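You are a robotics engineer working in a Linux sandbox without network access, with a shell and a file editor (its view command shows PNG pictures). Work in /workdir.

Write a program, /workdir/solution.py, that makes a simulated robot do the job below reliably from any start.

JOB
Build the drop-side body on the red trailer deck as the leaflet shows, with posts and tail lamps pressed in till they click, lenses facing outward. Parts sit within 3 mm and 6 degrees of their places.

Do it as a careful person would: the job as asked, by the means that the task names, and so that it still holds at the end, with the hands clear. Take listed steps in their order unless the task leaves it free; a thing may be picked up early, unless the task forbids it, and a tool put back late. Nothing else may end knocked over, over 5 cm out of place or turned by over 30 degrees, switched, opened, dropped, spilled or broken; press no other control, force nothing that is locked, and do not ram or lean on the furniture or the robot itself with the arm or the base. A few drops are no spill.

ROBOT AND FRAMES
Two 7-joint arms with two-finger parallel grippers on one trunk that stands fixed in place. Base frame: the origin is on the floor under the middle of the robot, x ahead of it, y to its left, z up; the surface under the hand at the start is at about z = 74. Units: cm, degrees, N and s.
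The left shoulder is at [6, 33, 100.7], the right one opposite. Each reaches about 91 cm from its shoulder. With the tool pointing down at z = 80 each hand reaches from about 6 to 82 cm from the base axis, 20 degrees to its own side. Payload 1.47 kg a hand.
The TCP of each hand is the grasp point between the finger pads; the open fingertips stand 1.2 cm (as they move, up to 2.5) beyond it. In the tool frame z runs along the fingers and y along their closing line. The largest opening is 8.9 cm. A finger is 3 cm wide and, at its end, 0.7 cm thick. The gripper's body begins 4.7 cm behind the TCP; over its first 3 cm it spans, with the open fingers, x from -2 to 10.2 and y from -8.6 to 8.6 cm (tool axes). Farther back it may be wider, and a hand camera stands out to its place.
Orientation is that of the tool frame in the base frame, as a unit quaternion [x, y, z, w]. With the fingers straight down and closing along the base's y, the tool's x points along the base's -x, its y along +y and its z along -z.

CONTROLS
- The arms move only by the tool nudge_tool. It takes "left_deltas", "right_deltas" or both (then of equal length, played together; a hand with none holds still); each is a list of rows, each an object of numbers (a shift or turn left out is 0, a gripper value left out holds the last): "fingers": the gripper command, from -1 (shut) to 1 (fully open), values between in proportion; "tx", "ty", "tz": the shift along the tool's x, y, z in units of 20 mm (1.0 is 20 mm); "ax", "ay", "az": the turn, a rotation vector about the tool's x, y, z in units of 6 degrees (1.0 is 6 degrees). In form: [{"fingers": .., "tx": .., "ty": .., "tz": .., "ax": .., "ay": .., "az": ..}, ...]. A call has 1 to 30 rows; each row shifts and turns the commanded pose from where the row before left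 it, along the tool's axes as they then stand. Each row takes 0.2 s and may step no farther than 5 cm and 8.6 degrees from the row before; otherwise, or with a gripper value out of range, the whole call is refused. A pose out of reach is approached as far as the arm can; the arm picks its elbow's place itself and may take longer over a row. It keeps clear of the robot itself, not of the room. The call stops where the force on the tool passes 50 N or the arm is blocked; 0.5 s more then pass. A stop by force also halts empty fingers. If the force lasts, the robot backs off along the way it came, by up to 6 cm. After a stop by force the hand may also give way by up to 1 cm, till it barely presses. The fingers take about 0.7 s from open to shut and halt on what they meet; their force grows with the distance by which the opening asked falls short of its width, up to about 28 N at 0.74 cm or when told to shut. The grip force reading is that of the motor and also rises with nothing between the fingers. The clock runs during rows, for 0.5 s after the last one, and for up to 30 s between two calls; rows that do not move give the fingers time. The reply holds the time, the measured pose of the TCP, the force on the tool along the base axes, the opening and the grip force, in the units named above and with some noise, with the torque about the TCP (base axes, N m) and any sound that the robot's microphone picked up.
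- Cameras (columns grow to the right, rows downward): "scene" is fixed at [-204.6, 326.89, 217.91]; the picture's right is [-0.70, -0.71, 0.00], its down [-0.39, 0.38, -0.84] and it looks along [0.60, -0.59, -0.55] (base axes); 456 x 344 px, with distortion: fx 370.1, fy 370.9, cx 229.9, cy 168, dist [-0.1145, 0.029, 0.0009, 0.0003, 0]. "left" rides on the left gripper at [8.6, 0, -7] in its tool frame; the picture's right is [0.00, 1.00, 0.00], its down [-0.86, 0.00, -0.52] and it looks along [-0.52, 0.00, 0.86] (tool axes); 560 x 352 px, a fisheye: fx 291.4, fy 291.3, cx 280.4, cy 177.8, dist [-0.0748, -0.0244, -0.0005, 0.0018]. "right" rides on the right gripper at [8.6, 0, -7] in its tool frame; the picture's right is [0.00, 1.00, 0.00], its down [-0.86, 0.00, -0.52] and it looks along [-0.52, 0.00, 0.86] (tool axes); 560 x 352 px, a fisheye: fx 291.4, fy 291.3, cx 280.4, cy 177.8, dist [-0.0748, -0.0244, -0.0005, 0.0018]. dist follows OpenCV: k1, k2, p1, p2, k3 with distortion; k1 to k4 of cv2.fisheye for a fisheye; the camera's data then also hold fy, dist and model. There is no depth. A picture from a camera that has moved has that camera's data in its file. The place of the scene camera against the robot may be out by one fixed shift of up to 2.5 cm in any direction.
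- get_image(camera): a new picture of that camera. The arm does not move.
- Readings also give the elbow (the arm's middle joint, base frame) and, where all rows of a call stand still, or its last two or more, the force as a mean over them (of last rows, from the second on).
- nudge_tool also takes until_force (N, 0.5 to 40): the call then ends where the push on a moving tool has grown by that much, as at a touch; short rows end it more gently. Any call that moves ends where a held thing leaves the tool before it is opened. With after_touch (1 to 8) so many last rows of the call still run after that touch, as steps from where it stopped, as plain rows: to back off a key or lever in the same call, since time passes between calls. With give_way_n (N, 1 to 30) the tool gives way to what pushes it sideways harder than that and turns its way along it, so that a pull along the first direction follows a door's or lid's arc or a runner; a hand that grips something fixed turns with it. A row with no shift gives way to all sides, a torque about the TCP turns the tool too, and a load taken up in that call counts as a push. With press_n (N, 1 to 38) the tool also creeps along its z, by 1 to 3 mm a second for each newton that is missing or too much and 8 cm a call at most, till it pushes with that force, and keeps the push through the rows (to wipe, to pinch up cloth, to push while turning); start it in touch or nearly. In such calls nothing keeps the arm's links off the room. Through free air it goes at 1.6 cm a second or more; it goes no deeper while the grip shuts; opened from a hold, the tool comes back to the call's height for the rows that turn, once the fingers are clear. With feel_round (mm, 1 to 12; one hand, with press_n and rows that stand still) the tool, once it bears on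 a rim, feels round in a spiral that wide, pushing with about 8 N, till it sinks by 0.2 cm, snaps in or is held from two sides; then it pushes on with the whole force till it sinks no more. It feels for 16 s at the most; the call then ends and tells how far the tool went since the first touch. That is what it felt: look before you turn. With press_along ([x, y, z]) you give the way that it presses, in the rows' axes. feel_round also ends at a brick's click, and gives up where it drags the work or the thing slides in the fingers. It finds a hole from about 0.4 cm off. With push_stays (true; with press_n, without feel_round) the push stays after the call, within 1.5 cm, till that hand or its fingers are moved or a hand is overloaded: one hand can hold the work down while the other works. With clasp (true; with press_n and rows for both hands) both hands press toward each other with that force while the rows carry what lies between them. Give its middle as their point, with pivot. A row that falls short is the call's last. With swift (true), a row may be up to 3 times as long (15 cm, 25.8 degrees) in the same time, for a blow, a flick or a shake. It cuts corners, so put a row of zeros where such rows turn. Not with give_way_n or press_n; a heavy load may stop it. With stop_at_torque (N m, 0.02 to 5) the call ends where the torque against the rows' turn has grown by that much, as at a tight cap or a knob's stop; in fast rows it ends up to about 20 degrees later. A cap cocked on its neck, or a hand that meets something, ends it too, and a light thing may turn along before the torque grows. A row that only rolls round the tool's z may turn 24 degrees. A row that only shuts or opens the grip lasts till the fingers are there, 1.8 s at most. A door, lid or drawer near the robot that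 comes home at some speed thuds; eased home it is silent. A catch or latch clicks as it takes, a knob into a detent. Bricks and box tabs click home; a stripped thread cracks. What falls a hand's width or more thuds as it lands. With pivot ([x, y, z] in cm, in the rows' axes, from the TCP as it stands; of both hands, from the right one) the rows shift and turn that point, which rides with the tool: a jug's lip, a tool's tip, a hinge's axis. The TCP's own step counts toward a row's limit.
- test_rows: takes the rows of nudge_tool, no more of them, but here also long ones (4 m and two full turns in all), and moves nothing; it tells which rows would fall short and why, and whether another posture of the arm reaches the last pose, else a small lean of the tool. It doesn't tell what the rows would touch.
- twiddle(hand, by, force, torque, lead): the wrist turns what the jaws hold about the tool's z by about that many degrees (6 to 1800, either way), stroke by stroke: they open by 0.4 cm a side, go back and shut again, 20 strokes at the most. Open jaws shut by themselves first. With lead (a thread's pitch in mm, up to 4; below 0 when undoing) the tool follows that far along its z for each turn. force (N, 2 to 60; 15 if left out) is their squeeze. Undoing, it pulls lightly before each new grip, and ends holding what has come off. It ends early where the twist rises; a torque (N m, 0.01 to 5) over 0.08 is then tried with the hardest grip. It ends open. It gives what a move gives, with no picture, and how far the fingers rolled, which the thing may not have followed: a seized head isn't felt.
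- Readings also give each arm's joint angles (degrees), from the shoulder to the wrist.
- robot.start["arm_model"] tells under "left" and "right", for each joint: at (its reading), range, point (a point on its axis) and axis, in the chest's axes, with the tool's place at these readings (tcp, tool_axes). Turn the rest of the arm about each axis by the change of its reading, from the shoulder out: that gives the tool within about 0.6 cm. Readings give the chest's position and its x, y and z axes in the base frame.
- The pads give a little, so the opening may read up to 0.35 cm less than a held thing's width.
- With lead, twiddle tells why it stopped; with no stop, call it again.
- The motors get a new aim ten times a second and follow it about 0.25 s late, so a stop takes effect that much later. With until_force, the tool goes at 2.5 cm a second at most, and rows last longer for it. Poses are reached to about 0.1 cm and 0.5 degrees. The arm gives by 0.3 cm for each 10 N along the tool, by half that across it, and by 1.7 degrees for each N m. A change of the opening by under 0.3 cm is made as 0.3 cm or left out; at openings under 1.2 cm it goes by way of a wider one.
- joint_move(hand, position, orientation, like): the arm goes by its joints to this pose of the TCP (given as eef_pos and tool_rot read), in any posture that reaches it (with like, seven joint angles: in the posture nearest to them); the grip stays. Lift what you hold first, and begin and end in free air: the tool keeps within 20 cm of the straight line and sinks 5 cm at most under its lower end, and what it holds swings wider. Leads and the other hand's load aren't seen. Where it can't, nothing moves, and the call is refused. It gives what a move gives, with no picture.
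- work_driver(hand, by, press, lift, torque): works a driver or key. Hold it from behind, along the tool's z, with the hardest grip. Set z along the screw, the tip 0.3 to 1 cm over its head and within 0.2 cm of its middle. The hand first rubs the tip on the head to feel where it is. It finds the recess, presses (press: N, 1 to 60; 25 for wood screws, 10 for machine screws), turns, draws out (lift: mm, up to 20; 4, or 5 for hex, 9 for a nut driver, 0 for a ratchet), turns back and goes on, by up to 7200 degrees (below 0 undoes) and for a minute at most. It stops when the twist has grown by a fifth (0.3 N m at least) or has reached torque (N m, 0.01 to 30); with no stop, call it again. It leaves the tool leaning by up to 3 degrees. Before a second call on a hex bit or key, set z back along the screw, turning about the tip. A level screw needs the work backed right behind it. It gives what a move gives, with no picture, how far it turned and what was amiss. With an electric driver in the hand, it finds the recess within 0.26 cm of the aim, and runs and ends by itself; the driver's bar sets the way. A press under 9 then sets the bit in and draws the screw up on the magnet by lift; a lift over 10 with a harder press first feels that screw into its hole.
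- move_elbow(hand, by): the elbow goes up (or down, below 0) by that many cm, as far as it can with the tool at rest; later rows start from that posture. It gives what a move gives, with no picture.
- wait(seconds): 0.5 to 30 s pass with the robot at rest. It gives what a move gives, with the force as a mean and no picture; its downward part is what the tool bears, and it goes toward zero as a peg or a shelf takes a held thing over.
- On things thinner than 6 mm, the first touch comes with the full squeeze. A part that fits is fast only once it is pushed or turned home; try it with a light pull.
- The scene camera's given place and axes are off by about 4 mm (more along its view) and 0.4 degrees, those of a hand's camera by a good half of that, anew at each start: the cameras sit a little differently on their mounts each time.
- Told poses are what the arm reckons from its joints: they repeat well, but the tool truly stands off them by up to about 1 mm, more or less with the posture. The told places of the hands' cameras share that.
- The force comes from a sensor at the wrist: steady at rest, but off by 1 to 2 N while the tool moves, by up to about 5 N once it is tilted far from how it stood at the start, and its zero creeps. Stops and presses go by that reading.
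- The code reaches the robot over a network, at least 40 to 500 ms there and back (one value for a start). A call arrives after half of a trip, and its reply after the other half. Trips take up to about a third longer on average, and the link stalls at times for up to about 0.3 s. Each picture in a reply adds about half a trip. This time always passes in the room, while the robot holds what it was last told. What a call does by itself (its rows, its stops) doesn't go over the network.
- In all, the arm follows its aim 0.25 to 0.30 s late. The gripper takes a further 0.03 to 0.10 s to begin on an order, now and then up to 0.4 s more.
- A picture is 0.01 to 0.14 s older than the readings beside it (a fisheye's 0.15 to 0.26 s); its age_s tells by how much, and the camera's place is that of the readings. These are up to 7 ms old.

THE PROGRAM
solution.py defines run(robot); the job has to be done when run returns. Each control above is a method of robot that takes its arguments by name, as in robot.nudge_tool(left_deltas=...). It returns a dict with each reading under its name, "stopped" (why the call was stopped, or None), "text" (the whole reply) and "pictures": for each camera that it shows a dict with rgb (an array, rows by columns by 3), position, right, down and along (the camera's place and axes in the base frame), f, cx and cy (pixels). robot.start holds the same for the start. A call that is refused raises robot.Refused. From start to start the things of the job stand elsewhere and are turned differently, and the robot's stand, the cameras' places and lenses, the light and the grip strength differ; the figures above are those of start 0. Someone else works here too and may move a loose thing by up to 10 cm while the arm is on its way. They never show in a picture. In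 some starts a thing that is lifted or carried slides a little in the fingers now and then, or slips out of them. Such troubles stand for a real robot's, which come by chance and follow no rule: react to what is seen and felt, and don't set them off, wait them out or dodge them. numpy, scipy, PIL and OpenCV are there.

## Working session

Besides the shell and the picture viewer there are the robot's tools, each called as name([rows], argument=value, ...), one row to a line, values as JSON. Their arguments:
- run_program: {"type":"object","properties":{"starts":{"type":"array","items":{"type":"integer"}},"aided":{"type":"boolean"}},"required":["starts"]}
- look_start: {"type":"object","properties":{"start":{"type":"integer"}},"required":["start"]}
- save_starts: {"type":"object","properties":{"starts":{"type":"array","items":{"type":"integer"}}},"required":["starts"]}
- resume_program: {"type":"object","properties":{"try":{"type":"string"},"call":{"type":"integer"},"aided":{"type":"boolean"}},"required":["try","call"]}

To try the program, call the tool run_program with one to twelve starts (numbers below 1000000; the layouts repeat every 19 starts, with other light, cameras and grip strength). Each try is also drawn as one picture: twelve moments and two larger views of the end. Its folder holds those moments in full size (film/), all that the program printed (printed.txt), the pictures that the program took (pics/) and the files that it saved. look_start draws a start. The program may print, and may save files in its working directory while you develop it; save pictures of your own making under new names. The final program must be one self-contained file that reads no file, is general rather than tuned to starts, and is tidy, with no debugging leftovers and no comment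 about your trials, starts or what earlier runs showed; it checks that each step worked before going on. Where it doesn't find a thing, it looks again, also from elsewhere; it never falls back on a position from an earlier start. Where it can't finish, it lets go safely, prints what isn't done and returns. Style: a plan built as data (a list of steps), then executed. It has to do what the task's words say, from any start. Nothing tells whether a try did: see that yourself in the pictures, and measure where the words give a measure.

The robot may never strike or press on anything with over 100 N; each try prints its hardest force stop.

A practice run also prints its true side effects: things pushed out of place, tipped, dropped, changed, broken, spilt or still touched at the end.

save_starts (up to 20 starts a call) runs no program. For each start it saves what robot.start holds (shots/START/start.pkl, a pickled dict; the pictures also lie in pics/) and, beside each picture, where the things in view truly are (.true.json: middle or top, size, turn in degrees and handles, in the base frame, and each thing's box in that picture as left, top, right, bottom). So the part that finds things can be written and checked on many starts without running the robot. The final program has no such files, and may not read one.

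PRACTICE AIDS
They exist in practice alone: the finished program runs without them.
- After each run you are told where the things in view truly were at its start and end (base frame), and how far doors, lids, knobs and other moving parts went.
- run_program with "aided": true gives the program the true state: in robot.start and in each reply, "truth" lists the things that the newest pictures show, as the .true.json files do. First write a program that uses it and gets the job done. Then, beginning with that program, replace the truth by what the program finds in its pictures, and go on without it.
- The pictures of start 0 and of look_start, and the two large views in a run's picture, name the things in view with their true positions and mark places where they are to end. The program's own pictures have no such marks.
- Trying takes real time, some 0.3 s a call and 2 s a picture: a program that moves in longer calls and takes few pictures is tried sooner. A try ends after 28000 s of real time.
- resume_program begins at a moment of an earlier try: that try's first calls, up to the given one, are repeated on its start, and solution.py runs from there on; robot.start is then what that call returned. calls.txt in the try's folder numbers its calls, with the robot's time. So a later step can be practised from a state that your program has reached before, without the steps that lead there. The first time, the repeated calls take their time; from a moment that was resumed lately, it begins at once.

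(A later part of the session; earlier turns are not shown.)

```bash
cd /workdir && cat src/65_scout.py src/40_arms.py
```

```text
# ---------------------------------------------------------------- looking

FROM_ABOVE = ((0, 31), (90, 25), (-90, 25), (-150, 10))  # bearings from the shoulder's side, and leans
ASLANT = ((0, 5), (80, 10))
RESTING = (0.5, 0.5, 0.03, 0.05, 0.05, 3.0)  # the freedoms of a thing on the table
SINKING = (0.06, 0.02, 0.25, 0.2, 1.5, 0.2)  # and those of a part between the fingers
SLIDING = (0.45, 0.05, 0.45, 0.5, 4.0, 0.5)
SURE, LIKELY, FAINT = 0.3, 0.19, 0.04  # merits of a sighting


def gaze(arm, point, span, bearing, lean):
    """The tool's pose from which its camera looks at the point from so far away."""
    tool = turn(z=bearing) @ turn(y=lean) @ DOWN
    camera = tool @ arm.mount
    return moved(tool, np.asarray(point) - span * camera[:3, 2] - camera[:3, 3])


def level(T, rests):
    """The pose nearest to T in which the thing lies exactly as in one of these rests."""
    rest = min((rest for rest, _ in rests), key=lambda rest: np.linalg.norm(rest[2] - T[2]))
    return pose((T[0, 3], T[1, 3], rest[2, 3]), (turn(z=heading(T @ inverse(rest))) @ rest)[:3, :3])


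def square(centre, half):
    return centre[:2] + [(-half, -half), (half, half)]


class Scout:
    """Keeps the bench true to what the cameras show."""

    def __init__(self, bench, pilot):
        self.bench, self.pilot = bench, pilot

    def glance(self, arm, tool):
        """A view from this pose, in which the hand's load counts as part of the fingers."""
        if arm.partner.load is None:
            self.pilot.park(arm.partner)
        if arm.load is None and arm.opening < WIDE_OPEN - 0.5:
            self.pilot.travel(arm, tool)
            arm.set_fingers(WIDE_OPEN)
        self.pilot.travel(arm, tool)
        view = arm.look()
        if arm.load is not None:
            view.fingers = Solids.join([view.fingers, arm.load.kind.shape.solids.at(arm.load.T)])
        return view

    def look_around(self, arm, point, span, angles=FROM_ABOVE):
        """Views of a point from several sides, each from as near as the hand can get."""
        inward = (arm.kinematics.shoulder - point) * (1, 1, 0)
        body, views = Body.join([arm.body, hand_body(WIDE_OPEN)]), []
        for bearing, lean in angles:
            bearing += np.degrees(np.arctan2(inward[1], inward[0]))
            tools = [gaze(arm, point + pull * unit(inward) + (0, aside, 0), span + back, bearing, lean) for pull, aside, back in
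                     sorted(itertools.product(range(0, 31, 3), (0, 6, 12), (0, 5, 10, 16)), key=sum)]
            room = self.bench.room(without=[arm.load])
            free = (tool for tool, strain in zip(tools, arm.kinematics.solve(tools)[1])
                    if strain < 15 and not body.at(tool).touches(room, 4.0))
            with suppress(Trouble):
                views += [self.glance(arm, tool) for tool in itertools.islice(free, 1)]
        return views

    def side_view(self, arm, part, leans=(31, 10)):
        """A view across a long part, which shows both of its ends."""
        inward = arm.kinematics.shoulder - part.centre
        bearing = (heading(part.T) - np.degrees(np.arctan2(inward[1], inward[0]))) % 180 - 90
        for lean in leans:
            for view in self.look_around(arm, part.centre, 25, [(bearing, lean)]):
                return view
        raise Trouble("there is no view of the %s" % part.kind.name)

    def flank_view(self, arm, part):
        """A slanting view of either flank of a long part that the other hand holds."""
        options = sorted(itertools.product((0, 5, 11), (0, -20, 20, -40, 40), (-20, -5, -35), (90, -90)),
                         key=lambda option: option[0] + abs(option[1]) / 5 + abs(option[2] + 20) / 5)
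        tools = [gaze(arm, part.centre, 25 + back, heading(part.T) + side + askew, lean) for back, askew, lean, side in options]
        room, body = self.pilot.room_for(arm), hand_body(WIDE_OPEN)
        free = (tool for tool, strain in zip(tools, arm.kinematics.solve(tools)[1])
                if strain < 15 and not body.at(tool).touches(room, 3.0))
        for tool in itertools.islice(free, 4):
            with suppress(Trouble):
                return self.glance(arm, tool)
        raise Trouble("there is no view of the %s" % part.kind.name)

    def overview(self, span=44):
        """Views that cover the whole work area."""
        views = []
        for arm in self.bench.arms:
            for x, y, lean in ((66, 36, 22), (58, 8, 31)):
                with suppress(Trouble):
                    views.append(self.glance(arm, gaze(arm, (x, y * arm.side, TABLE_Z), span, 180, lean)))
        return views

    def locate(self, sightings, shape, views, area, sure, likely):
        """The best sighting's pose, or None.  Unless it is sure, it gets closer looks, which join the views."""
        doubted = []
        for fit in sightings(views, area) if views else []:
            centre = carry(fit.T, shape.centre)
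            if fit.merit > sure:
                return fit.T
            if fit.merit > FAINT and len(doubted) < 3 and all(np.linalg.norm(centre - place) > 5 for place in doubted):
                doubted.append(centre)
                views += self.look_around(self.scout_for(centre), centre, 23, ASLANT)
                closer = sightings(best_views(views, centre, 4), square(centre, 8 + 1.5 * shape.radius))
                fit = max([replace(fit, merit=0.8 * fit.merit)] + closer, key=lambda fit: fit.merit)
                if fit.merit > likely:
                    return fit.T
        return None

    def discover(self, kind, views):
        """Adds a thing of this kind to the bench; the list of views grows if it takes more looks."""
        def sightings(views, area):
            return search(ColourMap(views, self.bench.solids(), area), shape, rests, kind.colours)

        shape = Shape.group([(kind.shape, np.eye(4))] + [(part.shape, T) for part, T in kind.load])
        for rests, span in ((kind.lying(TABLE_Z)[:1], 38), (kind.lying(TABLE_Z), 50), (kind.lying(TABLE_Z), None)):
            T = self.locate(sightings, shape, views, WORK_AREA, SURE, LIKELY)
            if T is not None:
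                return self.bench.add(kind, level(T, rests))
            views += self.overview(span) if span else []
        raise Impasse("the %s is nowhere to be seen" % kind.name)

    def survey(self, views):
        """Finds the deck, calibrates the cameras on it, and then finds everything else."""
        bench = self.bench
        views += self.overview()
        deck = bench.deck = self.discover(DECK, views)
        close = [view for arm in bench.arms[::-1] for view in self.look_around(arm, deck.T[:3, 3], 29)]
        others = Solids.join([TABLE, DECK.shape.solids.subset(slice(3)).at(deck.T)])
        front = max((deck.T @ side for side in BOTH_SIDES),
                    key=lambda T: verify(LEDGES, T, (0.3, 0.3, 0.03, 0.1, 0.1, 0.5), views + close, others, (5, 3, 2)).support)
        T, mounts = calibrate(front, close)
        deck.put(T, None)
        for viewer in views + bench.arms:
            viewer.mount = mounts.get(viewer.hand, viewer.mount)
        views += close
        for kind in (COMB, POST_BLOCK, BOW_RACK, POLE_REST):
            self.discover(kind, views)
        bench.add(LEAFLET, find_leaflet(views, bench.solids()).T)
        bench.clutter = find_clutter(views, bench.solids())
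        for kind in (TOOLBOX, LAMP, LAMP, EXTINGUISHER, LAMP_BLOCK):
            self.discover(kind, views)
        bench.clutter = find_clutter(views, bench.solids())

    def scout_for(self, point):
        """The arm that is to look at a point: the one that is busy anyway, else the nearer one."""
        return min(self.bench.arms, key=lambda arm: (arm.load is None, np.linalg.norm(arm.kinematics.shoulder - point)))

    def find_again(self, thing):
        """Searches for a thing that has been moved or dropped: first nearby, then all over the table."""
        def sightings(views, area):
            return search(ColourMap(views, known, area), shape, rests, kind.colours, tumbled=kind.entry > 0)

        bench, kind, shape = self.bench, thing.kind, self.bench.shape_of(thing)
        known = bench.scenery(without=bench.family(thing) + [arm.load for arm in bench.arms])
        centre = np.r_[thing.centre[:2], TABLE_Z + 2]
        views = self.look_around(self.scout_for(centre), centre, 32, FROM_ABOVE[:3])
        if thing.socket:
            holder, local = thing.socket
            fit = verify(shape, holder.T @ local, (0.3, 0.3, 0.3, 2, 2, 3), views, known, (5, 3, 2))
            if fit.merit > LIKELY and fit.good(0.45 if kind is POLE else 0.6):
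                return thing.put(fit.T, holder)
        rests = [rest for height in (bench.floors(centre) if kind.entry else [TABLE_Z]) for rest in kind.lying(height)]
        for area, span, likely in ((square(centre, 16 + shape.radius), 44, SURE), (WORK_AREA, 36, SURE), (WORK_AREA, None, LIKELY)):
            T = self.locate(sightings, shape, views, area, np.inf if kind.entry else SURE, likely)
            if T is not None:
                if distance(T, thing.T) < 0.5:
                    thing.clarity *= 0.7
                flat = level(T, rests)
                leans = kind.entry and (distance(flat, T) > 0.4 or angle_between(flat, T) > 3)
                return self.note_place(thing, T if leans else flat, views)
            views += self.overview(span) if span else []
        raise Impasse("the %s is nowhere to be seen" % kind.name)

    def note_place(self, thing, T, views):
        """Puts a thing where it was found.  A panel that stands is looked at from the side."""
        if thing.kind.marks:
            T = max((T, T @ UPSIDE_DOWN), key=lambda T: T[:3, 2] @ thing.T[:3, 2])
        thing.put(T, None)
        views = best_views(views, thing.centre, 4)
        if thing.kind.marks and abs(T[2, 1]) < 0.7:
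            with suppress(Trouble):
                views.append(self.side_view(self.scout_for(thing.centre), thing, (-15, 0)))
        self.turn_upright(thing, views)

    def turn_upright(self, thing, views):
        """A loose panel's outline does not tell its top from its foot; its markings do."""
        if thing.kind.marks and uprightness(thing.kind, thing.T, [self.sight(view, thing) for view in views]) < -0.02:
            thing.put(thing.T @ UPSIDE_DOWN, thing.parent)

    def sight(self, view, thing):
        """A view with all that it shows besides this thing and what that bears."""
        partner = next(arm for arm in self.bench.arms if arm.hand != view.hand)
        return view, Solids.join([self.bench.solids(without=self.bench.family(thing)), view.fingers, partner.solids])

    def refit(self, view, thing, freedom, pivot, reaches=(6, 3, 2), offset=np.eye(4)):
        """The fit, in one view, of a thing with all that it bears."""
        shape, sight = self.bench.shape_of(thing), self.sight(view, thing)
        fit = fit_shape(shape, thing.T @ pivot @ offset @ inverse(pivot), freedom, [sight], reaches, pivot)
        if thing.kind is POLE:  # only its caps tell where it lies lengthwise, and its gleaming outline is faint
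            along = cap_offset(fit.T, *sight)
            if abs(along) > 0.45:
                fit = fit_shape(shape, fit.T @ shift(along), freedom, [sight], reaches, pivot)
            fit.support *= 1.35
        return fit

    def is_there(self, view, part, fit, support):
        """Whether the view shows both the edges and the colours of a part where a fit has it."""
        return fit.good(support) and colour_agreement(part.kind.shape, fit.T, [self.sight(view, part)])[0] > 0.5

    def confirm(self, view, thing, point):
        """Corrects the pose of a thing on the table around a point of it.  If it is gone, calls the move off."""
        fit = self.refit(view, thing, RESTING, inverse(thing.T) @ pose(point), (12, 6, 3, 2))
        if thing.kind.entry and thing.kind is not POLE:
            known = Solids.join([self.bench.solids(without=[thing]), view.fingers])
            rest = shift(*-thing.T[:2, 3]) @ thing.T
            rivals = search(ColourMap([view], known, square(point, 5)), thing.kind.shape, [(rest, 360)], thing.kind.colours, 4)
            fit = max([fit] + [rival for rival in rivals if rival.support > fit.support + 0.03 and rival.good()], key=lambda fit: fit.support)
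        if not fit.good(thing.clarity):
            thing.lose()
            raise Trouble("the %s was not where it had been" % thing.kind.name)
        before, points = thing.T, thing.kind.shape.face_points
        thing.put(thing.kind.twin_near(fit.T, before), thing.parent)
        self.turn_upright(thing, [view])
        if np.linalg.norm(carry(thing.T, points) - carry(before, points), axis=1).max() > 1.0:
            raise Trouble("the %s lies otherwise than it seemed" % thing.kind.name)

    def confirm_part(self, view, part):
        """The same for a part wherever it is: loose, in a holder, on the deck or in the other hand."""
        if part.parent is None:
            return self.confirm(view, part, part.centre)
        if isinstance(part.parent, Thing):
            self.confirm(view, part.parent, part.centre)
        elif not self.refit(view, part, (0.3, 0.15, 0.05, 0.5, 0.5, 2), pose(part.kind.shape.centre)).good(0.5):
            self.refit_load(view, part.parent)
        freedom = (0.02 if part.kind is POLE else 0.3, 0.15, 0.05, 0.5, 0.5, 2)
        fit = self.refit(view, part, freedom, pose(part.kind.shape.centre))
        if fit.good(0.4):
            part.put(fit.T, part.parent)
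        elif isinstance(part.parent, Thing):
            part.lose()
            raise Trouble("the %s was not in its place" % part.kind.name)

    def swung_fits(self, view, arm, support):
        """What a wide search finds for a part that has slid or swung between the fingers."""
        slips = [shift(x, 0, z) @ turn(y=angle)
                 for x, z in ((0, 0), (-0.8, 0.6), (0.8, 0.6)) for angle in range(-35, 36, 7)]
        fits = [self.refit(view, arm.load, SLIDING, arm.grip.tool, (9, 5, 3, 2), slip) for slip in slips]
        return [fit for fit in fits if self.is_there(view, arm.load, fit, support)]

    def refit_load(self, view, arm):
        """Corrects the pose of a part that has sunk between the fingers by its weight; True if it may have moved."""
        part, tool = arm.load, arm.grip.tool
        slopes = {10 * round(np.degrees(np.arctan2(-T[2, 0], -T[2, 2])) / 10) for T in (arm.T, arm.took_at)}
        fits = [self.refit(view, part, SINKING, tool @ turn(y=slope), offset=shift(z=drop))
                for slope in slopes for drop in (0, 0.35, 0.7, 1.1)]
        unclear = not any(fit.good(0.5) for fit in fits)
        if unclear and not part.kind.is_long:
            fits += self.swung_fits(view, arm, 0.55)
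        slips = [(fit, six_of(inverse(part.T @ tool) @ fit.T @ tool)) for fit in fits if fit.good(0.4)]
        if not slips:
            return True
        _, slip = max(slips, key=lambda option: option[0].support - 0.3 * np.linalg.norm(option[1][:3]))
        slid = np.linalg.norm(slip[:3]) > 0.25 or abs(slip[4]) > 2.5
        part.put(part.T @ tool @ twist(slip if slid else 0.3 * slip) @ inverse(tool), arm)
        return slid or unclear

    def confirm_load(self, view, arm, in_doubt=False):
        """Checks how a part sits in the hand.  A long one is seen only edge on: in doubt, the other hand looks."""
        if (self.refit_load(view, arm) or in_doubt) and arm.load.kind.is_long:
            self.confirm_from_side(arm)

    def confirm_from_side(self, arm):
        """Corrects the pose of a held part by a view of the other hand, which the deck ties to this one's."""
        part, deck = arm.load, self.bench.deck
        with suppress(Trouble):
            view = self.flank_view(arm.partner, part)
            seen = self.refit(view, deck, (0.3, 0.3, 0.2, 0.2, 0.2, 1), inverse(deck.T) @ pose(part.centre))
            if seen.good(0.45, 60):
                view.tool = deck.T @ inverse(seen.T) @ view.tool
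            fit = self.refit(view, part, SLIDING, arm.grip.tool, (12, 8, 5, 3, 2))
            if not fit.good(0.6):
                fit = max([fit] + self.swung_fits(view, arm, fit.support + 0.05), key=lambda fit: fit.support)
            if self.is_there(view, part, fit, 0.45):
                part.put(fit.T, arm)
        self.pilot.park(arm.partner)
        if part.lost:
            raise Trouble("the %s slipped out of the fingers" % part.kind.name)

    def misfit(self, view, part):
        """How far a part is off the pose that it should have, in cm and degrees.  Corrects that pose."""
        self.confirm(view, part.parent or part, part.centre)
        should, pivot = part.T, pose(part.kind.shape.centre)
        if part.kind is POLE:
            fit = self.refit(view, part, (0.8, 0.3, 0.1, 1.5, 1.5, 2), pivot, (10, 6, 3, 2))
        else:
            fit = self.refit(view, part, (0.1, 0.25, 0.2, 1.5, 1.5, 2), pivot)
        if not self.is_there(view, part, fit, 0.35):
            part.lose()
            raise Trouble("the %s is not in its place" % part.kind.name)
        part.put(fit.T, part.parent)
        off = (inverse(should @ pivot) @ fit.T @ pivot)[:3, 3]
        return np.linalg.norm(off * (1, 0.3, 0.3) if part.kind is POLE else off), angle_between(fit.T, should)


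# ---------------------------------------------------------------- the arms

WRIST = 24.7  # how far the wrist's middle lies behind the TCP


class Trouble(Exception):
    """A move did not go as planned; planning anew may help."""


class Impasse(Exception):
    """The job cannot be finished."""


class Kinematics:
    """The joints of one arm.  Every method works on many postures at once."""

    def __init__(self, start, hand):
        model = start["arm_model"][hand]
        chest = pose(start["chest position"], np.array(start["chest axes"]).T)
        self.rest, self.limits = np.array(model["at"]), np.array(model["range"])
        self.points, self.axes = carry(chest, model["point"]), unit(np.array(model["axis"]) @ chest[:3, :3].T)
        self.tool = chest @ pose(model["tcp"], Rotation.from_matrix(np.array(model["tool_axes"]).T).as_matrix())
        self.shoulder = self.points[0]

    def forward(self, joints):
        """The tool's poses, and the points and axes of the joints."""
        count = len(joints)
        R, t = np.tile(np.eye(3), (count, 1, 1)), np.zeros((count, 3))
        points, axes = np.empty((count, 7, 3)), np.empty((count, 7, 3))
        for i, angle in enumerate(np.radians(joints - self.rest).T):
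            points[:, i], axes[:, i] = R @ self.points[i] + t, R @ self.axes[i]
            K = np.cross(np.eye(3), self.axes[i])
            R = R @ (np.eye(3) + np.sin(angle)[:, None, None] * K + (1 - np.cos(angle))[:, None, None] * (K @ K))
            t = points[:, i] - R @ self.points[i]
        tools = np.tile(np.eye(4), (count, 1, 1))
        tools[:, :3, :3], tools[:, :3, 3] = R @ self.tool[:3, :3], R @ self.tool[:3, 3] + t
        return tools, points, axes

    def slack(self, tools):
        """How much farther the arm could stretch at these poses."""
        way = tools[..., :3, 2]
        wrist = tools[..., :3, 3] - WRIST * way - self.shoulder
        along = (wrist * way).sum(axis=-1)
        across = np.sqrt(np.maximum((wrist * wrist).sum(axis=-1) - along ** 2, 0))
        return 64.8 - np.hypot(along, across - 7.6)

    def solve(self, tools):
        """Elbow-up postures for these poses, and the strain of each: infinite where there is none."""
        tools = np.asarray(tools).reshape(-1, 4, 4)
        joints, strain = np.zeros((len(tools), 7)), np.full(len(tools), np.inf)
        slack = self.slack(tools)
        some = slack > 0.5
        goal, free = tools[some], [0, 1, 3, 4, 5, 6]
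        wrist = goal[:, :3, 3] - WRIST * goal[:, :3, 2] - self.shoulder
        q = np.tile([0.0, 15, 0, 90, 0, 70, 0], (len(goal), 1))
        q[:, 0] = np.degrees(np.arctan2(wrist[:, 1], wrist[:, 0])) * self.axes[0, 2]
        now, _, axes = self.forward(q)
        between_x = np.swapaxes(now[:, :3, :3], 1, 2) @ goal[:, :3, :3]
        roll = np.arctan2(between_x[:, 1, 0] - between_x[:, 0, 1], between_x[:, 0, 0] + between_x[:, 1, 1])
        q[:, 6] = np.degrees(roll) * np.sign(self.axes[6] @ self.tool[:3, 2])
        busy = np.ones(len(goal), bool)
        for _ in range(30):
            if not busy.any():
                break
            now, points, axes = self.forward(q[busy])
            twisted = Rotation.from_matrix(goal[busy, :3, :3] @ np.swapaxes(now[:, :3, :3], 1, 2)).as_rotvec()
            error = np.c_[goal[busy, :3, 3] - now[:, :3, 3], 30 * twisted]
            J = np.concatenate([np.cross(axes, now[:, None, :3, 3] - points), 30 * axes], axis=2)[:, free]
            step = np.degrees(np.linalg.solve(J @ np.swapaxes(J, 1, 2) + np.eye(6), J @ error[..., None])[..., 0])
            step *= np.minimum(1, 25 / (np.abs(step).max(axis=1, keepdims=True) + 1e-9))
            q[np.ix_(busy, free)] += step
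            q[:, 3] = np.clip(q[:, 3], 24, 175)
            busy[busy] = np.linalg.norm(error, axis=1) > 0.05
        q[:, [0, 4, 6]] = (q[:, [0, 4, 6]] + 180) % 360 - 180
        margin = np.minimum(q - self.limits[:, 0], self.limits[:, 1] - q).min(axis=1)
        cost = (np.maximum(0, 3 - slack[some]) * 6 + np.maximum(0, 30 - margin) * 0.6
                + np.maximum(0, 35 - q[:, 5]) * 0.6 + np.maximum(0, 12 - q[:, 5]) * 3)
        joints[some], strain[some] = q, np.where(~busy & (margin > 8) & (q[:, 5] > 1), cost, np.inf)
        return joints, strain


class Arm:
    """One arm: its latest readings, the pose that it was last told, its camera and what it holds."""

    def __init__(self, robot, hand):
        self.robot, self.hand = robot, hand
        self.kinematics = Kinematics(robot.start, hand)
        self.side = np.sign(self.kinematics.shoulder[1])
        self.berth = shift(27, 40 * self.side, 108) @ turn(z=180) @ DOWN  # where it waits while the other works
        self.partner = self.load = self.grip = None
        self.clicked = False
        self.read(robot.start)
        self.aim = self.took_at = self.T
        picture = robot.start["pictures"][hand]
        self.told_mount = self.mount = inverse(self.T) @ camera_pose(picture)
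        self.balance = white_balance(picture["rgb"])

    def read(self, reply):
        rotation = Rotation.from_quat(reply[self.hand + "_tool_rot"]).as_matrix()
        self.T = pose(reply[self.hand + "_eef_pos"], rotation)
        self.joints = np.array(reply[self.hand + "_joint angles"], float)
        self.opening = float(reply[self.hand + "_width"])
        self.force = np.array(reply[self.hand + "_wrist_force"], float)

    def _call(self, control, **arguments):
        reply = control(**arguments)
        self.read(reply)
        self.partner.read(reply)
        self.stopped = reply.get("stopped")
        self.clicked |= any(sound in str(reply.get("heard")) for sound in ("snap", "click"))
        for arm in (self, self.partner):
            if arm.load is not None and arm.opening < arm.grip.width and not arm.grip.closes_at(arm.opening):
                part, arm.load, arm.grip, self.aim = arm.load, None, None, self.T
                part.lose()
                raise Trouble("the %s slipped out of the fingers" % part.kind.name)

    @property
    def body(self):
        """The room that the hand and its load need, in the tool's frame."""
        hand = hand_body(round(self.opening, 1))
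        return hand if self.load is None else Body.join([hand, self.load.kind.shape.body.at(self.load.local)])

    @property
    def solids(self):
        return Solids.of(finger_pieces(self.opening) + housing_pieces()).at(self.T)

    @property
    def downward(self):
        """The way down in the tool's axes."""
        return [float(x) for x in -self.T[2, :3]]

    def look(self):
        picture = self.robot.get_image(camera=self.hand)["pictures"][self.hand]
        self.T = camera_pose(picture) @ inverse(self.told_mount)
        return View(self.hand, picture, self.T, self.mount, self.balance, self.opening)

    def _play(self, rows, **options):
        self._call(self.robot.nudge_tool, **{self.hand + "_deltas": rows}, **options)

    def slide(self, *targets, pace=4.0, still=0, **options):
        """Moves the tool in straight lines through the targets, at so many cm a row; False if it was stopped."""
        rows, passed = [], [self.aim]
        for target in targets:
            count = max(1, int(np.ceil(max(distance(self.aim, target) / pace, angle_between(self.aim, target) / 8))))
            way = [between(self.aim, target, i / count) for i in range(count + 1)]
            rows += [dict(zip(("tx", "ty", "tz", "ax", "ay", "az"),
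                              map(float, six_of(inverse(a) @ b) / (2, 2, 2, 6, 6, 6)))) for a, b in zip(way, way[1:])]
            self.aim = target
            passed += way[1:]
        rows += [{"tz": 0.0} for _ in range(still)]
        for first in range(0, len(rows), 30):
            self._play(rows[first:first + 30], **options)
            if self.stopped and "row's line" in self.stopped and targets:
                line = [between(a, b, share) for a, b in zip(passed, passed[1:]) for share in np.linspace(0, 1, 21)]
                self.aim = min(line, key=lambda T: distance(T, self.T))
            elif self.stopped or "press_n" in options:
                self.aim = self.T
            if self.stopped:
                return False
        if distance(self.aim, self.T) > 0.25 or angle_between(self.aim, self.T) > 1.0:
            self.aim = self.T
        return True

    def set_fingers(self, opening):
        self._play([{"fingers": float(np.clip(2 * opening / WIDE_OPEN - 1, -1, 1))}])
        if self.stopped:
            self.aim = self.T

    def swing(self, target):
        """Goes to a pose by the joints, into an elbow-up posture; False if it did not get there."""
        joints, strain = self.kinematics.solve(target)
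        like = {"like": [float(q) for q in joints[0]]} if np.isfinite(strain[0]) else {}
        try:
            self._call(self.robot.joint_move, hand=self.hand, position=[float(x) for x in target[:3, 3]],
                       orientation=[float(x) for x in Rotation.from_matrix(target[:3, :3]).as_quat()], **like)
        except self.robot.Refused:
            return False
        arrived = not self.stopped and distance(self.T, target) < 1.0
        self.aim = target if arrived else self.T
        return arrived
```

```bash
cd /workdir && cat src/35_search.py src/37_calibration.py src/50_bench.py
```

```text
# ---------------------------------------------------------------- finding things

TABLE = Solids.of([block(WOOD, (15, 115), (-80, 130), (TABLE_Z - 4, TABLE_Z))])
FOREGROUND = block(ANY, (-60, 27), (-80, 130), (TABLE_Z - 4, TABLE_Z + 0.02))
WORK_AREA = np.array([(26.0, -66.0), (100.0, 60.0)])
KIT_WIDTH = 98.0  # the stretch of the table, from its right end on, that holds only this kit
CELL = 0.4
LOOK_ALIKES = {WOOD: (), AMBER: (AMBER, YELLOW, RED), BLACK: (BLACK, HOLE),
               GREY: (GREY, STEEL), STEEL: (GREY, STEEL)}


class ColourMap:
    """What a set of views shows on level planes, leaving out known things: how well each place agrees with a colour."""

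    def __init__(self, views, known, area):
        self.views, self.known = views, known
        self.grid = np.stack(np.meshgrid(*(np.arange(low, high, CELL) for low, high in area.T)), axis=-1)
        self.renders = [view.render(known) for view in views]
        self.planes, self.layers = {}, {}

    def _plane(self, height):
        """For each view: where it shows the places of this plane, and how well."""
        points = np.dstack([self.grid, np.full(self.grid.shape[:2], height)])
        for view, (ranges, colours) in zip(self.views, self.renders):
            pixels, inside = view.pixels(points)
            pixels, span = pixels.astype(np.float32), np.linalg.norm(points - view.camera[:3, 3], axis=2)
            nearest = cv2.erode(np.where(colours == WOOD, np.float32(1e4), ranges), np.ones((5, 5)))
            clear = cv2.remap(nearest, pixels, None, cv2.INTER_NEAREST) > span
            yield pixels, (inside * clear * (40 / span) ** 3).astype(np.float32)

    def layer(self, colour, height, witnesses=1):
        """The map of one colour on one plane, faded where fewer views than witnesses show the place."""
        height = round(height * 2) / 2
        if (colour, height) not in self.layers:
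            if height not in self.planes:
                self.planes = {height: list(self._plane(height))}
            total, weights, count = 0.0, 0.05, 0
            for view, (ranges, colours), (pixels, weight) in zip(self.views, self.renders, self.planes[height]):
                explained = np.isin(colours, (ANY, WHITE) + LOOK_ALIKES.get(colour, (colour,))) & (ranges < 1e3)
                open_pixels = cv2.erode((~explained).astype(np.float32), np.ones((5, 5)))
                weight = weight * cv2.remap(open_pixels, pixels, None, cv2.INTER_NEAREST)
                total = total + weight * cv2.remap(view.likeness[colour], pixels, None, cv2.INTER_LINEAR)
                weights, count = weights + weight, count + (weight > 0).astype(np.uint8)
            self.layers[colour, height] = total / weights, count
        agreement, count = self.layers[colour, height]
        return agreement * np.minimum(count / np.float32(witnesses), 1)


def stencils(shape, rest, colours):
    """For each telling colour, at two heights: where on that plane the shape shows the colour."""
    solids, faces = shape.solids.at(rest), carry(rest, shape.face_points)
    size = int(np.ceil((np.linalg.norm(faces[:, :2], axis=1).max() + 2.0) / CELL))
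    grid = np.stack(np.meshgrid(*[np.arange(-size, size + 1) * CELL] * 2), axis=-1).reshape(-1, 2)
    eyes = [np.array([0, 0, 45.0])] + [carry(turn(z=a), (18, 0, 45)) for a in range(0, 360, 60)]
    for colour in [colour for colour in colours if colour in shape.face_colours] or [BROWN]:
        for height in {round(2 * h) / 2 for h in np.percentile(faces[shape.face_colours == colour, 2], (50, 85))}:
            points = np.c_[grid, np.full(len(grid), height)]
            seen = [solids.cast(eye + rest[:3, 3] * UP, unit(points - eye - rest[:3, 3] * UP))[1] for eye in eyes]
            share = np.mean(np.array(seen) == colour, axis=0).reshape(2 * size + 1, -1).astype(np.float32)
            if share.max() > 0.3:
                inner = share ** 2
                ring = cv2.dilate((share > 0.4 * share.max()).astype(np.float32), np.ones((7, 7))) * (1 - share) ** 3
                yield colour, height, inner.sum(), inner / inner.sum() - 0.8 * ring / ring.sum()


def likely_poses(colour_map, shape, rest, colours, period, count):
    """The most promising poses of a shape that lies as in rest, at any place and heading."""
    tints, heights, areas, kernels = zip(*stencils(shape, rest, colours))
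    layers, size = list(map(colour_map.layer, tints, heights)), len(kernels[0])
    step = min(20.0, np.degrees(1.0 / (CELL * size / 2 - 1.6)))
    found = []
    for yaw in np.linspace(0, period, max(1, int(np.ceil(period / step))), endpoint=False):
        warp = cv2.getRotationMatrix2D((size // 2, size // 2), -yaw, 1)
        scores = [cv2.filter2D(layer, -1, cv2.warpAffine(kernel, warp, (size, size)), borderType=cv2.BORDER_CONSTANT)
                  for layer, kernel in zip(layers, kernels)]
        score = np.exp(np.average(np.log(np.maximum(scores, 0) + 0.05), axis=0, weights=np.sqrt(areas))) - 0.05
        rows, columns = np.nonzero((score >= cv2.dilate(score, np.ones((5, 5)))) & (score > 0.04))
        found += [(score[r, c], yaw, colour_map.grid[r, c]) for r, c in zip(rows, columns)]
    chosen = []
    for score, yaw, place in sorted(found, key=lambda entry: -entry[0])[:3000]:
        nearby = [(np.linalg.norm(place - p), abs((yaw - y + period / 2) % period - period / 2))
                  for _, y, p in chosen if np.linalg.norm(place - p) < 3.0]
        if len(nearby) < 3 and all(gap > 1.5 or turned > 2.5 * step for gap, turned in nearby):
            chosen.append((score, yaw, place))
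        if len(chosen) == count:
            break
    return [(score, shift(*place) @ turn(z=yaw) @ rest) for score, yaw, place in chosen]


def tumbled_poses(colour_map, shape, colours, count=5, swarm=1500):
    """The most promising poses of a shape that may lean in any way: a swarm of poses climbs toward its colours."""
    heights, chance = TABLE_Z + np.arange(-0.5, 22, 0.5), np.random.default_rng(0)
    volume = np.array([[colour_map.layer(colour, height, 2) for colour in colours] for height in heights]) ** 2
    volume = np.concatenate([volume, volume.max(axis=1, keepdims=True)], axis=1).transpose(1, 3, 2, 0)
    origin, cell = np.r_[colour_map.grid[0, 0], heights[0]], np.array([CELL, CELL, 0.5])
    taken = colour_map.known.fill(origin, cell, volume.shape[1:])
    volume[:-1, taken], volume[-1, taken] = -1, 0
    inner = chance.choice(np.nonzero(np.isin(shape.face_colours, colours))[0], 70)
    outer = shape.face_points + shape.face_normals
    points = np.vstack([shape.face_points[inner], chance.choice(outer[shape.solids.gaps(outer).min(axis=0) > 0.9], 50)])
    points -= shape.centre
    tints = [colours.index(colour) for colour in shape.face_colours[inner]] + [-1] * 50
    weights = np.r_[np.full(70, 1 / 70), np.full(50, -0.7 / 50)]
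    levers = np.sqrt((points ** 2).sum(axis=1).mean() - (points ** 2).mean(axis=0))

    def worth(places, turns):
        cells = np.rint((points @ np.swapaxes(turns, 1, 2) + places[:, None] - origin) / cell).astype(int)
        x, y, z = np.clip(cells, 0, np.array(volume.shape[1:]) - 1).T
        return volume[tints, x.T, y.T, z.T] @ weights

    odds = volume[-1].ravel().astype(float) ** 4 + 1e-12
    seeds = np.transpose(np.unravel_index(chance.choice(len(odds), swarm, p=odds / odds.sum()), volume.shape[1:]))
    turns = Rotation.from_quat(chance.normal(size=(swarm, 4))).as_matrix()
    places = origin + seeds * cell - (turns @ chance.choice(points[:70], swarm)[..., None])[..., 0]
    scores = worth(places, turns)
    for stride in np.geomspace(1.2, 0.08, 120):
        steps = stride * chance.normal(size=(swarm, 6)) * (chance.random((swarm, 6)) < 0.6)
        new_places = places + (turns @ steps[:, :3, None])[..., 0]
        new_turns = turns @ Rotation.from_rotvec(steps[:, 3:] / levers).as_matrix()
        new_scores = worth(new_places, new_turns)
        better = new_scores > scores
        places[better], turns[better], scores[better] = new_places[better], new_turns[better], new_scores[better]
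    chosen = []
    for i in np.argsort(-scores)[:300]:
        T = pose(places[i], turns[i]) @ pose(-shape.centre)
        if len(chosen) < count and all(shape.solids.at(other).gaps(carry(T, shape.face_points[inner])).min(axis=0).mean() > 0.2
                                       for other in chosen):
            chosen.append(T)
    return chosen


def colour_agreement(shape, T, sights):
    """How well the faces of a shape show their colours, and how many cm2 of them are in sight."""
    total = area = 0.0
    for view, others in sights:
        points, eye = carry(T, shape.face_points), view.camera[:3, 3]
        pixels, inside = view.pixels(points)
        rays = unit(points - eye)
        facing = -(rays * (shape.face_normals @ T[:3, :3].T)).sum(axis=1)
        keep = inside & (facing > 0.1) & (shape.face_colours != ANY)
        keep &= np.arange(len(keep)) % (1 + keep.sum() // 400) == 0
        met = Solids.join([shape.solids.at(T), others]).cast(eye, rays[keep])[0]
        keep[keep] = met > np.linalg.norm(points[keep] - eye, axis=1) - 0.05
        weights = (facing * shape.face_areas)[keep]
        total += float(weights @ view.agreement(shape.face_colours[keep], pixels[keep]))
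        area += float(weights.sum())
    return total / (area + 1e-6), area


def uprightness(kind, T, sights):
    """Above 0 if a panel's dark markings lie as they should at this pose, below 0 if it is upside down."""
    lines = np.array([(x, 0.3, z + aside) for x in np.linspace(-6, 6, 61) for z in kind.marks for aside in (-0.3, 0, 0.3)])
    contrasts = []
    for view, others in sights:
        eye = view.camera[:3, 3]
        front = T @ BOTH_SIDES[int(carry(inverse(T), eye)[1] < 0)]
        points = np.array([carry(front, lines), carry(front @ UPSIDE_DOWN, lines)])
        (pixels, inside), rays = view.pixels(points), points - eye
        free = others.cast(eye, unit(rays).reshape(-1, 3))[0].reshape(2, -1) > np.linalg.norm(rays, axis=2) - 0.1
        clear = (inside & free & (unit(rays) @ front[:3, 1] < -0.45)).reshape(2, -1, 3).all(axis=(0, 2))
        shades = view.shades(pixels)
        contrasts += list(((shades[0] - shades[1]).reshape(-1, 3) @ (0.5, -1, 0.5))[clear])
    return np.sum(contrasts) / (len(contrasts) + 30)


def cap_offset(T, view, others):
    """How far along the pole its dark end caps lie from where this pose has them; 0 if the view does not tell."""
    offsets, eye, worth = np.arange(-5, 5.01, 0.1), view.camera[:3, 3], 0.0
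    near_side = 0.3 * unit(carry(inverse(T), eye) * (0, 1, 1))
    for end in (-1, 1):
        points = carry(T, (offsets[:, None] + end * np.array([16.7, 17.55, 18.5]))[..., None] * (1, 0, 0) + near_side)
        (pixels, inside), rays = view.pixels(points), points - eye
        free = others.cast(eye, unit(rays).reshape(-1, 3))[0].reshape(-1, 3) > np.linalg.norm(rays, axis=2) - 0.3
        clear = (inside & free & (np.abs(unit(rays) @ T[:3, 0]) < 0.85)).all(axis=1)
        inner, cap, outer = view.shades(pixels).T
        worth += clear * np.maximum(np.minimum(inner, outer) - cap, 0) * view.agreement(STEEL, pixels[:, 0])
    peak = np.maximum(worth - 0.4 * worth.max(), 0) * (np.abs(offsets - offsets[worth.argmax()]) < 1)
    return np.average(offsets, weights=peak) if worth.max() > 0.3 else 0.0


def best_views(views, point, count):
    """The views that show this point largest."""
    def worth(view):
        off_centre = np.linalg.norm((view.pixels(point)[0] - view.centre) / view.focal)
        return (1.3 - off_centre ** 2) / np.linalg.norm(point - view.camera[:3, 3])
    return sorted((view for view in views if view.shows(point)), key=worth, reverse=True)[:count]


def level_pivot(shape, T):
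    """A frame in the middle of the shape whose axes are those of the base."""
    return pose(shape.centre, T[:3, :3].T)


def verify(shape, guess, freedom, views, others, reaches=(7, 4, 2)):
    """Fits the shape near a guess.  The fit's merit tells how well both edges and colours agree."""
    pivot = level_pivot(shape, guess)
    sights = [(view, Solids.join([others, view.fingers])) for view in best_views(views, (guess @ pivot)[:3, 3], 4)]
    fit = fit_shape(shape, guess, freedom, sights, reaches, pivot)
    fit.merit = fit.support * colour_agreement(shape, fit.T, sights)[0] * min(1.0, fit.amount / 8) if sights else 0.0
    return fit


def tumbled_fits(colour_map, shape, colours, hints):
    """Fits of a shape that may lean in any way.  Its colours alone leave open which way round it lies."""
    def fit(T, reaches):
        return verify(shape, T, (0.4, 0.4, 0.4, 8, 8, 8), colour_map.views, colour_map.known, reaches)

    flips = [pose(shape.centre) @ flip @ pose(-shape.centre) for flip in (np.eye(4), turn(x=180), turn(y=180), turn(z=180))]
    rolls = [turn(z=roll) for roll in (30, 60)] if np.ptp(shape.face_points[:, :2], axis=0).max() < 2 else []
    rough = [fit(T @ flip, (5, 3)) for T in tumbled_poses(colour_map, shape, colours) for flip in flips]
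    rough += [fit(T, (5, 3)) for T in hints + [max(rough, key=lambda fit: fit.merit).T @ roll for roll in rolls]]
    fits = [fit(best.T, (4, 3, 2)) for best in sorted(rough, key=lambda fit: -fit.merit)[:4]]
    return [fit for fit in fits if abs(colour_map.known.gaps(carry(fit.T, shape.body.points)).min()) < 0.5]


def search(colour_map, shape, rests, colours, tries=8, tumbled=False):
    """Fits of a shape, best first.  rests lists how it may lie, with the yaw after which that looks the same."""
    fits = []
    for rest, period in rests:
        seeds = likely_poses(colour_map, shape, rest, colours, period, tries)
        fits += [verify(shape, T, (0.6, 0.6, 0.06, 0.3, 0.3, 8), colour_map.views, colour_map.known)
                 for score, T in seeds if score > 0.4 * seeds[0][0]]
    fits = [fit for fit in fits if not colour_map.known.meet(carry(fit.T, shape.face_points) + 0.6 * UP, -0.45)]
    if tumbled:
        hints = [fit.T for fit in sorted(fits, key=lambda fit: -fit.merit)[:2]]
        fits += [replace(fit, merit=0.85 * fit.merit) for fit in tumbled_fits(colour_map, shape, colours, hints)]
    return sorted(fits, key=lambda fit: -fit.merit)


def find_leaflet(views, known):
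    """The leaflet leans on its stand at the back of the table and faces the robot."""
    shape = LEAFLET.shape
    sights = [(view, Solids.join([known, view.fingers])) for view in best_views(views, np.array([86.0, 0.0, 80.0]), 4)]
    guesses = [shift(x, y, TABLE_Z) @ turn(z=yaw)
               for x in range(74, 99, 3) for y in range(-30, 31, 5) for yaw in (-16, -8, 0, 8, 16)]
    face = shape.face_points[shape.face_normals[:, 0] < -0.5][::7]
    strip = np.array([(x, y, 0) for x in (-1.5, -3.0) for y in np.linspace(-21, 21, 15)]
                     + [(x, y, 0) for x in (1.0, 4.0, 7.0) for y in (-25, -23, 23, 25)])

    def share(points, colours):
        seen = [np.maximum(*(view.agreement(colour, pixels[inside]) for colour in colours))
                for view, _ in sights for pixels, inside in [view.pixels(points)]]
        return np.concatenate(seen).sum() / (sum(map(len, seen)) + 10)

    guesses.sort(key=lambda T: -share(carry(T, face), (WHITE, GREY)) * share(carry(T, strip), (WOOD, BROWN)) ** 2)
    best, guesses = Fit(guesses[0], 0.0, 0.0, np.ones(6)), guesses[:6]
    for _ in range(3):
        for guess in guesses:
            level = shift(guess[0, 3], guess[1, 3], TABLE_Z) @ turn(z=heading(guess))
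            fit = verify(shape, level, (2, 3, 0.2, 0.3, 1.5, 5), [view for view, _ in sights], known, (20, 12, 6, 3))
            best = max(best, fit, key=lambda fit: fit.support)
            if best.support > 0.85:
                return best
        guesses = [best.T @ shift(x, y) @ turn(z=yaw) for y in (-4, 4, 0, -8, 8) for x, yaw in ((0, 0), (-3, 0), (2, -10), (2, 10))]
    return best


def table_end(views, known):
    """Where the table ends on the right; a wall stands there."""
    colour_map = ColourMap(views, known, np.array([(35.0, -76.0), (90.0, -46.0)]))
    bare = np.percentile(colour_map.layer(WOOD, TABLE_Z), 75, axis=1) < 0.55
    return colour_map.grid[bare, 0, 1].max(initial=-76.0)


def find_clutter(views, known):
    """The wall, and columns that enclose whatever else stands on the table: all that no view sees past."""
    edge = table_end(views, known)
    cell, levels = 1.5, TABLE_Z + np.arange(0.8, 34, 2.0)
    xs, ys = np.arange(36, 101, cell), np.arange(edge + KIT_WIDTH, 78, cell)
    voxels = np.stack(np.meshgrid(xs, ys, levels, indexing="ij"), axis=-1)
    free, seen = np.zeros(voxels.shape[:3], bool), np.zeros(voxels.shape[:3], int)
    for view in views:
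        ranges, colours = view.render(known)
        wooden = cv2.erode(((view.likeness[WOOD] > 0.4) & (view.likeness[HOLE] < 0.85)).astype(np.uint8), np.ones((3, 3))) > 0
        explained = wooden | (cv2.dilate(((colours != WOOD) & (ranges < 1e3)).astype(np.uint8), np.ones((9, 9))) > 0)
        pixels, inside = view.pixels(voxels)
        column, row = np.rint(pixels[inside]).astype(int).T
        nearest = cv2.erode(ranges, np.ones((9, 9)))[row, column]
        in_front = np.linalg.norm(voxels[inside] - view.camera[:3, 3], axis=1) < nearest + 2.0
        seen[inside] += in_front
        free[inside] |= in_front & explained[row, column] & (nearest < 1e3)
    solid = ~free & (seen[..., :1] > 0)
    for level in (3, 2, 1, 0):
        solid[..., level] |= solid[..., level + 1] & (seen[..., level + 1] > 1)
    filled = np.cumprod(solid, axis=2).sum(axis=2)
    pieces = [block(ANY, (-30, 120), (edge - 20, edge), (TABLE_Z - 4, 200))]
    for y, counts in zip(ys, filled.T):
        for count, run in itertools.groupby(zip(counts, xs), key=lambda entry: entry[0]):
            run = [x for _, x in run]
            if count:
                pieces.append(block(ANY, (run[0] - cell / 2, run[-1] + cell / 2), (y - cell / 2, y + cell / 2),
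                                    (TABLE_Z, levels[count - 1] + 1.0)))
    return pieces


def fingertips_shape():
    """The ends of the fully open fingers, as the hand's own camera sees them."""
    shape = Shape.of([block(BLACK, 1.42, (4.44, 4.64), (-3.5, 1.1), side) for side in BOTH_SIDES]
                     + [block(BLACK, 1.49, (4.64, 5.16), (-3.5, 1.11), side) for side in BOTH_SIDES], 0.1)
    return Shape(shape.solids, shape.edges[shape.edges[:, 2] > -0.3], shape.faces)


def calibrate(T, views):
    """Finds the deck's pose and the true mounts of the cameras together, from views of the deck and the fingertips.

    The views are corrected in place.  Returns the deck's pose and the mount of each hand.
    """
    mounts, tips = {view.hand: view.mount for view in views}, fingertips_shape()
    hands, tools = list(mounts), [view.tool for view in views]
    T = guess = shift(T[0, 3], T[1, 3], TABLE_Z + DECK_HEIGHT) @ turn(z=heading(T))
    freedom = np.r_[1, 1, 0.03, 0.02, 0.02, 2, np.tile([0.2, 0.2, 0.4, 0.25, 0.25, 0.25], len(hands)),
                    np.full(6 * len(views), 0.05)]
    state = np.zeros((1 + len(hands) + len(views), 6))
    slots = [(1 + hands.index(view.hand), 1 + len(hands) + i) for i, view in enumerate(views)]
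    for reach in (12, 8, 5, 3, 2, 2):
        matched = []
        for view, slot in zip(views, slots):
            on_deck = expected_edges(view, DECK.shape, T, Solids.join([TABLE, view.fingers]))
            on_tips = expected_edges(view, tips, view.tool, TABLE)
            for edges, place in ((on_deck, T), (on_tips, view.tool)):
                if len(edges.points):
                    rays, trust = match_edges(view, edges, place, reach)
                    matched.append((view, slot, edges, edges is on_deck, rays @ view.camera[:3, :3], trust))
        for scale in (0.5 * reach, 0.3 * reach):
            normal, pull = np.diag(freedom ** -2), -state.ravel() / freedom ** 2
            for view, (mount, tool), edges, of_deck, rays, trust in matched:
                error, slope, points = edge_errors(view, edges, T if of_deck else view.tool, rays @ view.camera[:3, :3].T)
                slopes = np.zeros((len(error),) + state.shape)
                slopes[:, mount] = -twist_slopes(view.camera, slope, points)
                if of_deck:
                    slopes[:, 0], slopes[:, tool] = twist_slopes(T, slope, points), -twist_slopes(view.tool, slope, points)
                slopes, weight = slopes.reshape(len(error), -1), edges.weights * trust / (1 + (error / scale) ** 2) ** 2
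                normal += slopes.T @ (slopes * weight[:, None])
                pull -= slopes.T @ (weight * error)
            state += np.linalg.solve(normal, pull).reshape(state.shape)
            T = guess @ twist(state[0])
            for view, told, (mount, tool) in zip(views, tools, slots):
                view.mount, view.tool = mounts[view.hand] @ twist(state[mount]), told @ twist(state[tool])
    return T, {view.hand: view.mount for view in views}


# ---------------------------------------------------------------- what is where

@dataclass(eq=False)
class Thing:
    """A thing on the bench.  It rides with its parent, if it has one: a holder, the deck or an arm."""
    kind: Kind
    local: np.ndarray
    parent: object = None
    seat: np.ndarray = None  # where it has been fitted
    socket: tuple = None     # the holder and the pose in it that it last left or was about to take
    lost: bool = False
    refits: int = 0          # how often it had to be fitted anew
    clarity: float = 0.5     # the share of its edges that a view has to show to confirm it

    @property
    def T(self):
        return self.local if self.parent is None else self.parent.T @ self.local

    @property
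    def centre(self):
        return carry(self.T, self.kind.shape.centre)

    def put(self, T, parent):
        self.local, self.parent, self.lost = (T if parent is None else inverse(parent.T) @ T), parent, False

    def lose(self):
        """Notes that the thing is no longer where it was."""
        if isinstance(self.parent, Thing):
            self.socket = self.socket or (self.parent, self.local)
        self.put(self.T, None)
        self.seat, self.lost = None, True


class Bench:
    """All that is known of the table and the things on it.  Until seen, its right end and its back count as taken."""

    def __init__(self, arms):
        self.arms, self.things, self.deck = arms, [], None
        wall = min([-53] + [arm.body.at(arm.T).points[:, 1].min() - 2 for arm in arms])
        self.clutter = [block(ANY, (-30, 120), (-90, wall), (70, 200)), block(ANY, (86, 120), (-70, 130), (70, 102))]

    @property
    def comb(self):
        return next(thing for thing in self.things if thing.kind is COMB)

    def add(self, kind, T):
        thing = Thing(kind, T)
        self.things += [thing] + [Thing(part, local, thing) for part, local in kind.load]
        return thing

    def family(self, thing):
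        return [thing] + [other for other in self.things if other.parent is thing]

    def shape_of(self, thing):
        """The shape of a thing together with all that it bears."""
        return Shape.group([(member.kind.shape, inverse(thing.T) @ member.T) for member in self.family(thing)])

    def others(self, without):
        return [thing for thing in self.things if thing not in without and not thing.lost]

    def solids(self, without=()):
        return Solids.join([TABLE] + [thing.kind.shape.solids.at(thing.T) for thing in self.others(without)])

    def scenery(self, without=()):
        """All that the cameras may see: the known things, the clutter and what lies in front of the table."""
        return Solids.join([self.solids(without), Solids.of(self.clutter + [FOREGROUND])])

    def room(self, without=()):
        """All that a hand has to keep clear of, apart from the other hand."""
        fixed = Solids.join([TABLE, Solids.of(self.clutter)])
        tops = fixed.frames[:, :3, 3] + fixed.halves * UP
        return Body.join([Body(fixed, tops)] + [thing.kind.shape.body.at(thing.T) for thing in self.others(without)])

    def top(self):
        """The height of the highest thing of the kit that stands on the table."""
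        standing = [thing for thing in self.others([arm.load for arm in self.arms]) if thing.kind is not LEAFLET]
        return max([TABLE_Z + 10] + [carry(thing.T, thing.kind.shape.body.points)[:, 2].max() for thing in standing])

    def floors(self, point):
        """The heights of the flat tops around a point, on which a part that falls there can come to lie."""
        boards = [thing.kind.shape.solids.subset([0]).at(thing.T) for thing in self.others(()) if not thing.kind.entry]
        return [TABLE_Z] + [board.frames[0, 2, 3] + board.halves[0, 2] for board in boards if board.frames[0, 2, 2] > 0.99
                            and board.gaps(np.array([[point[0], point[1], TABLE_Z]]))[0, 0] < 12]
```

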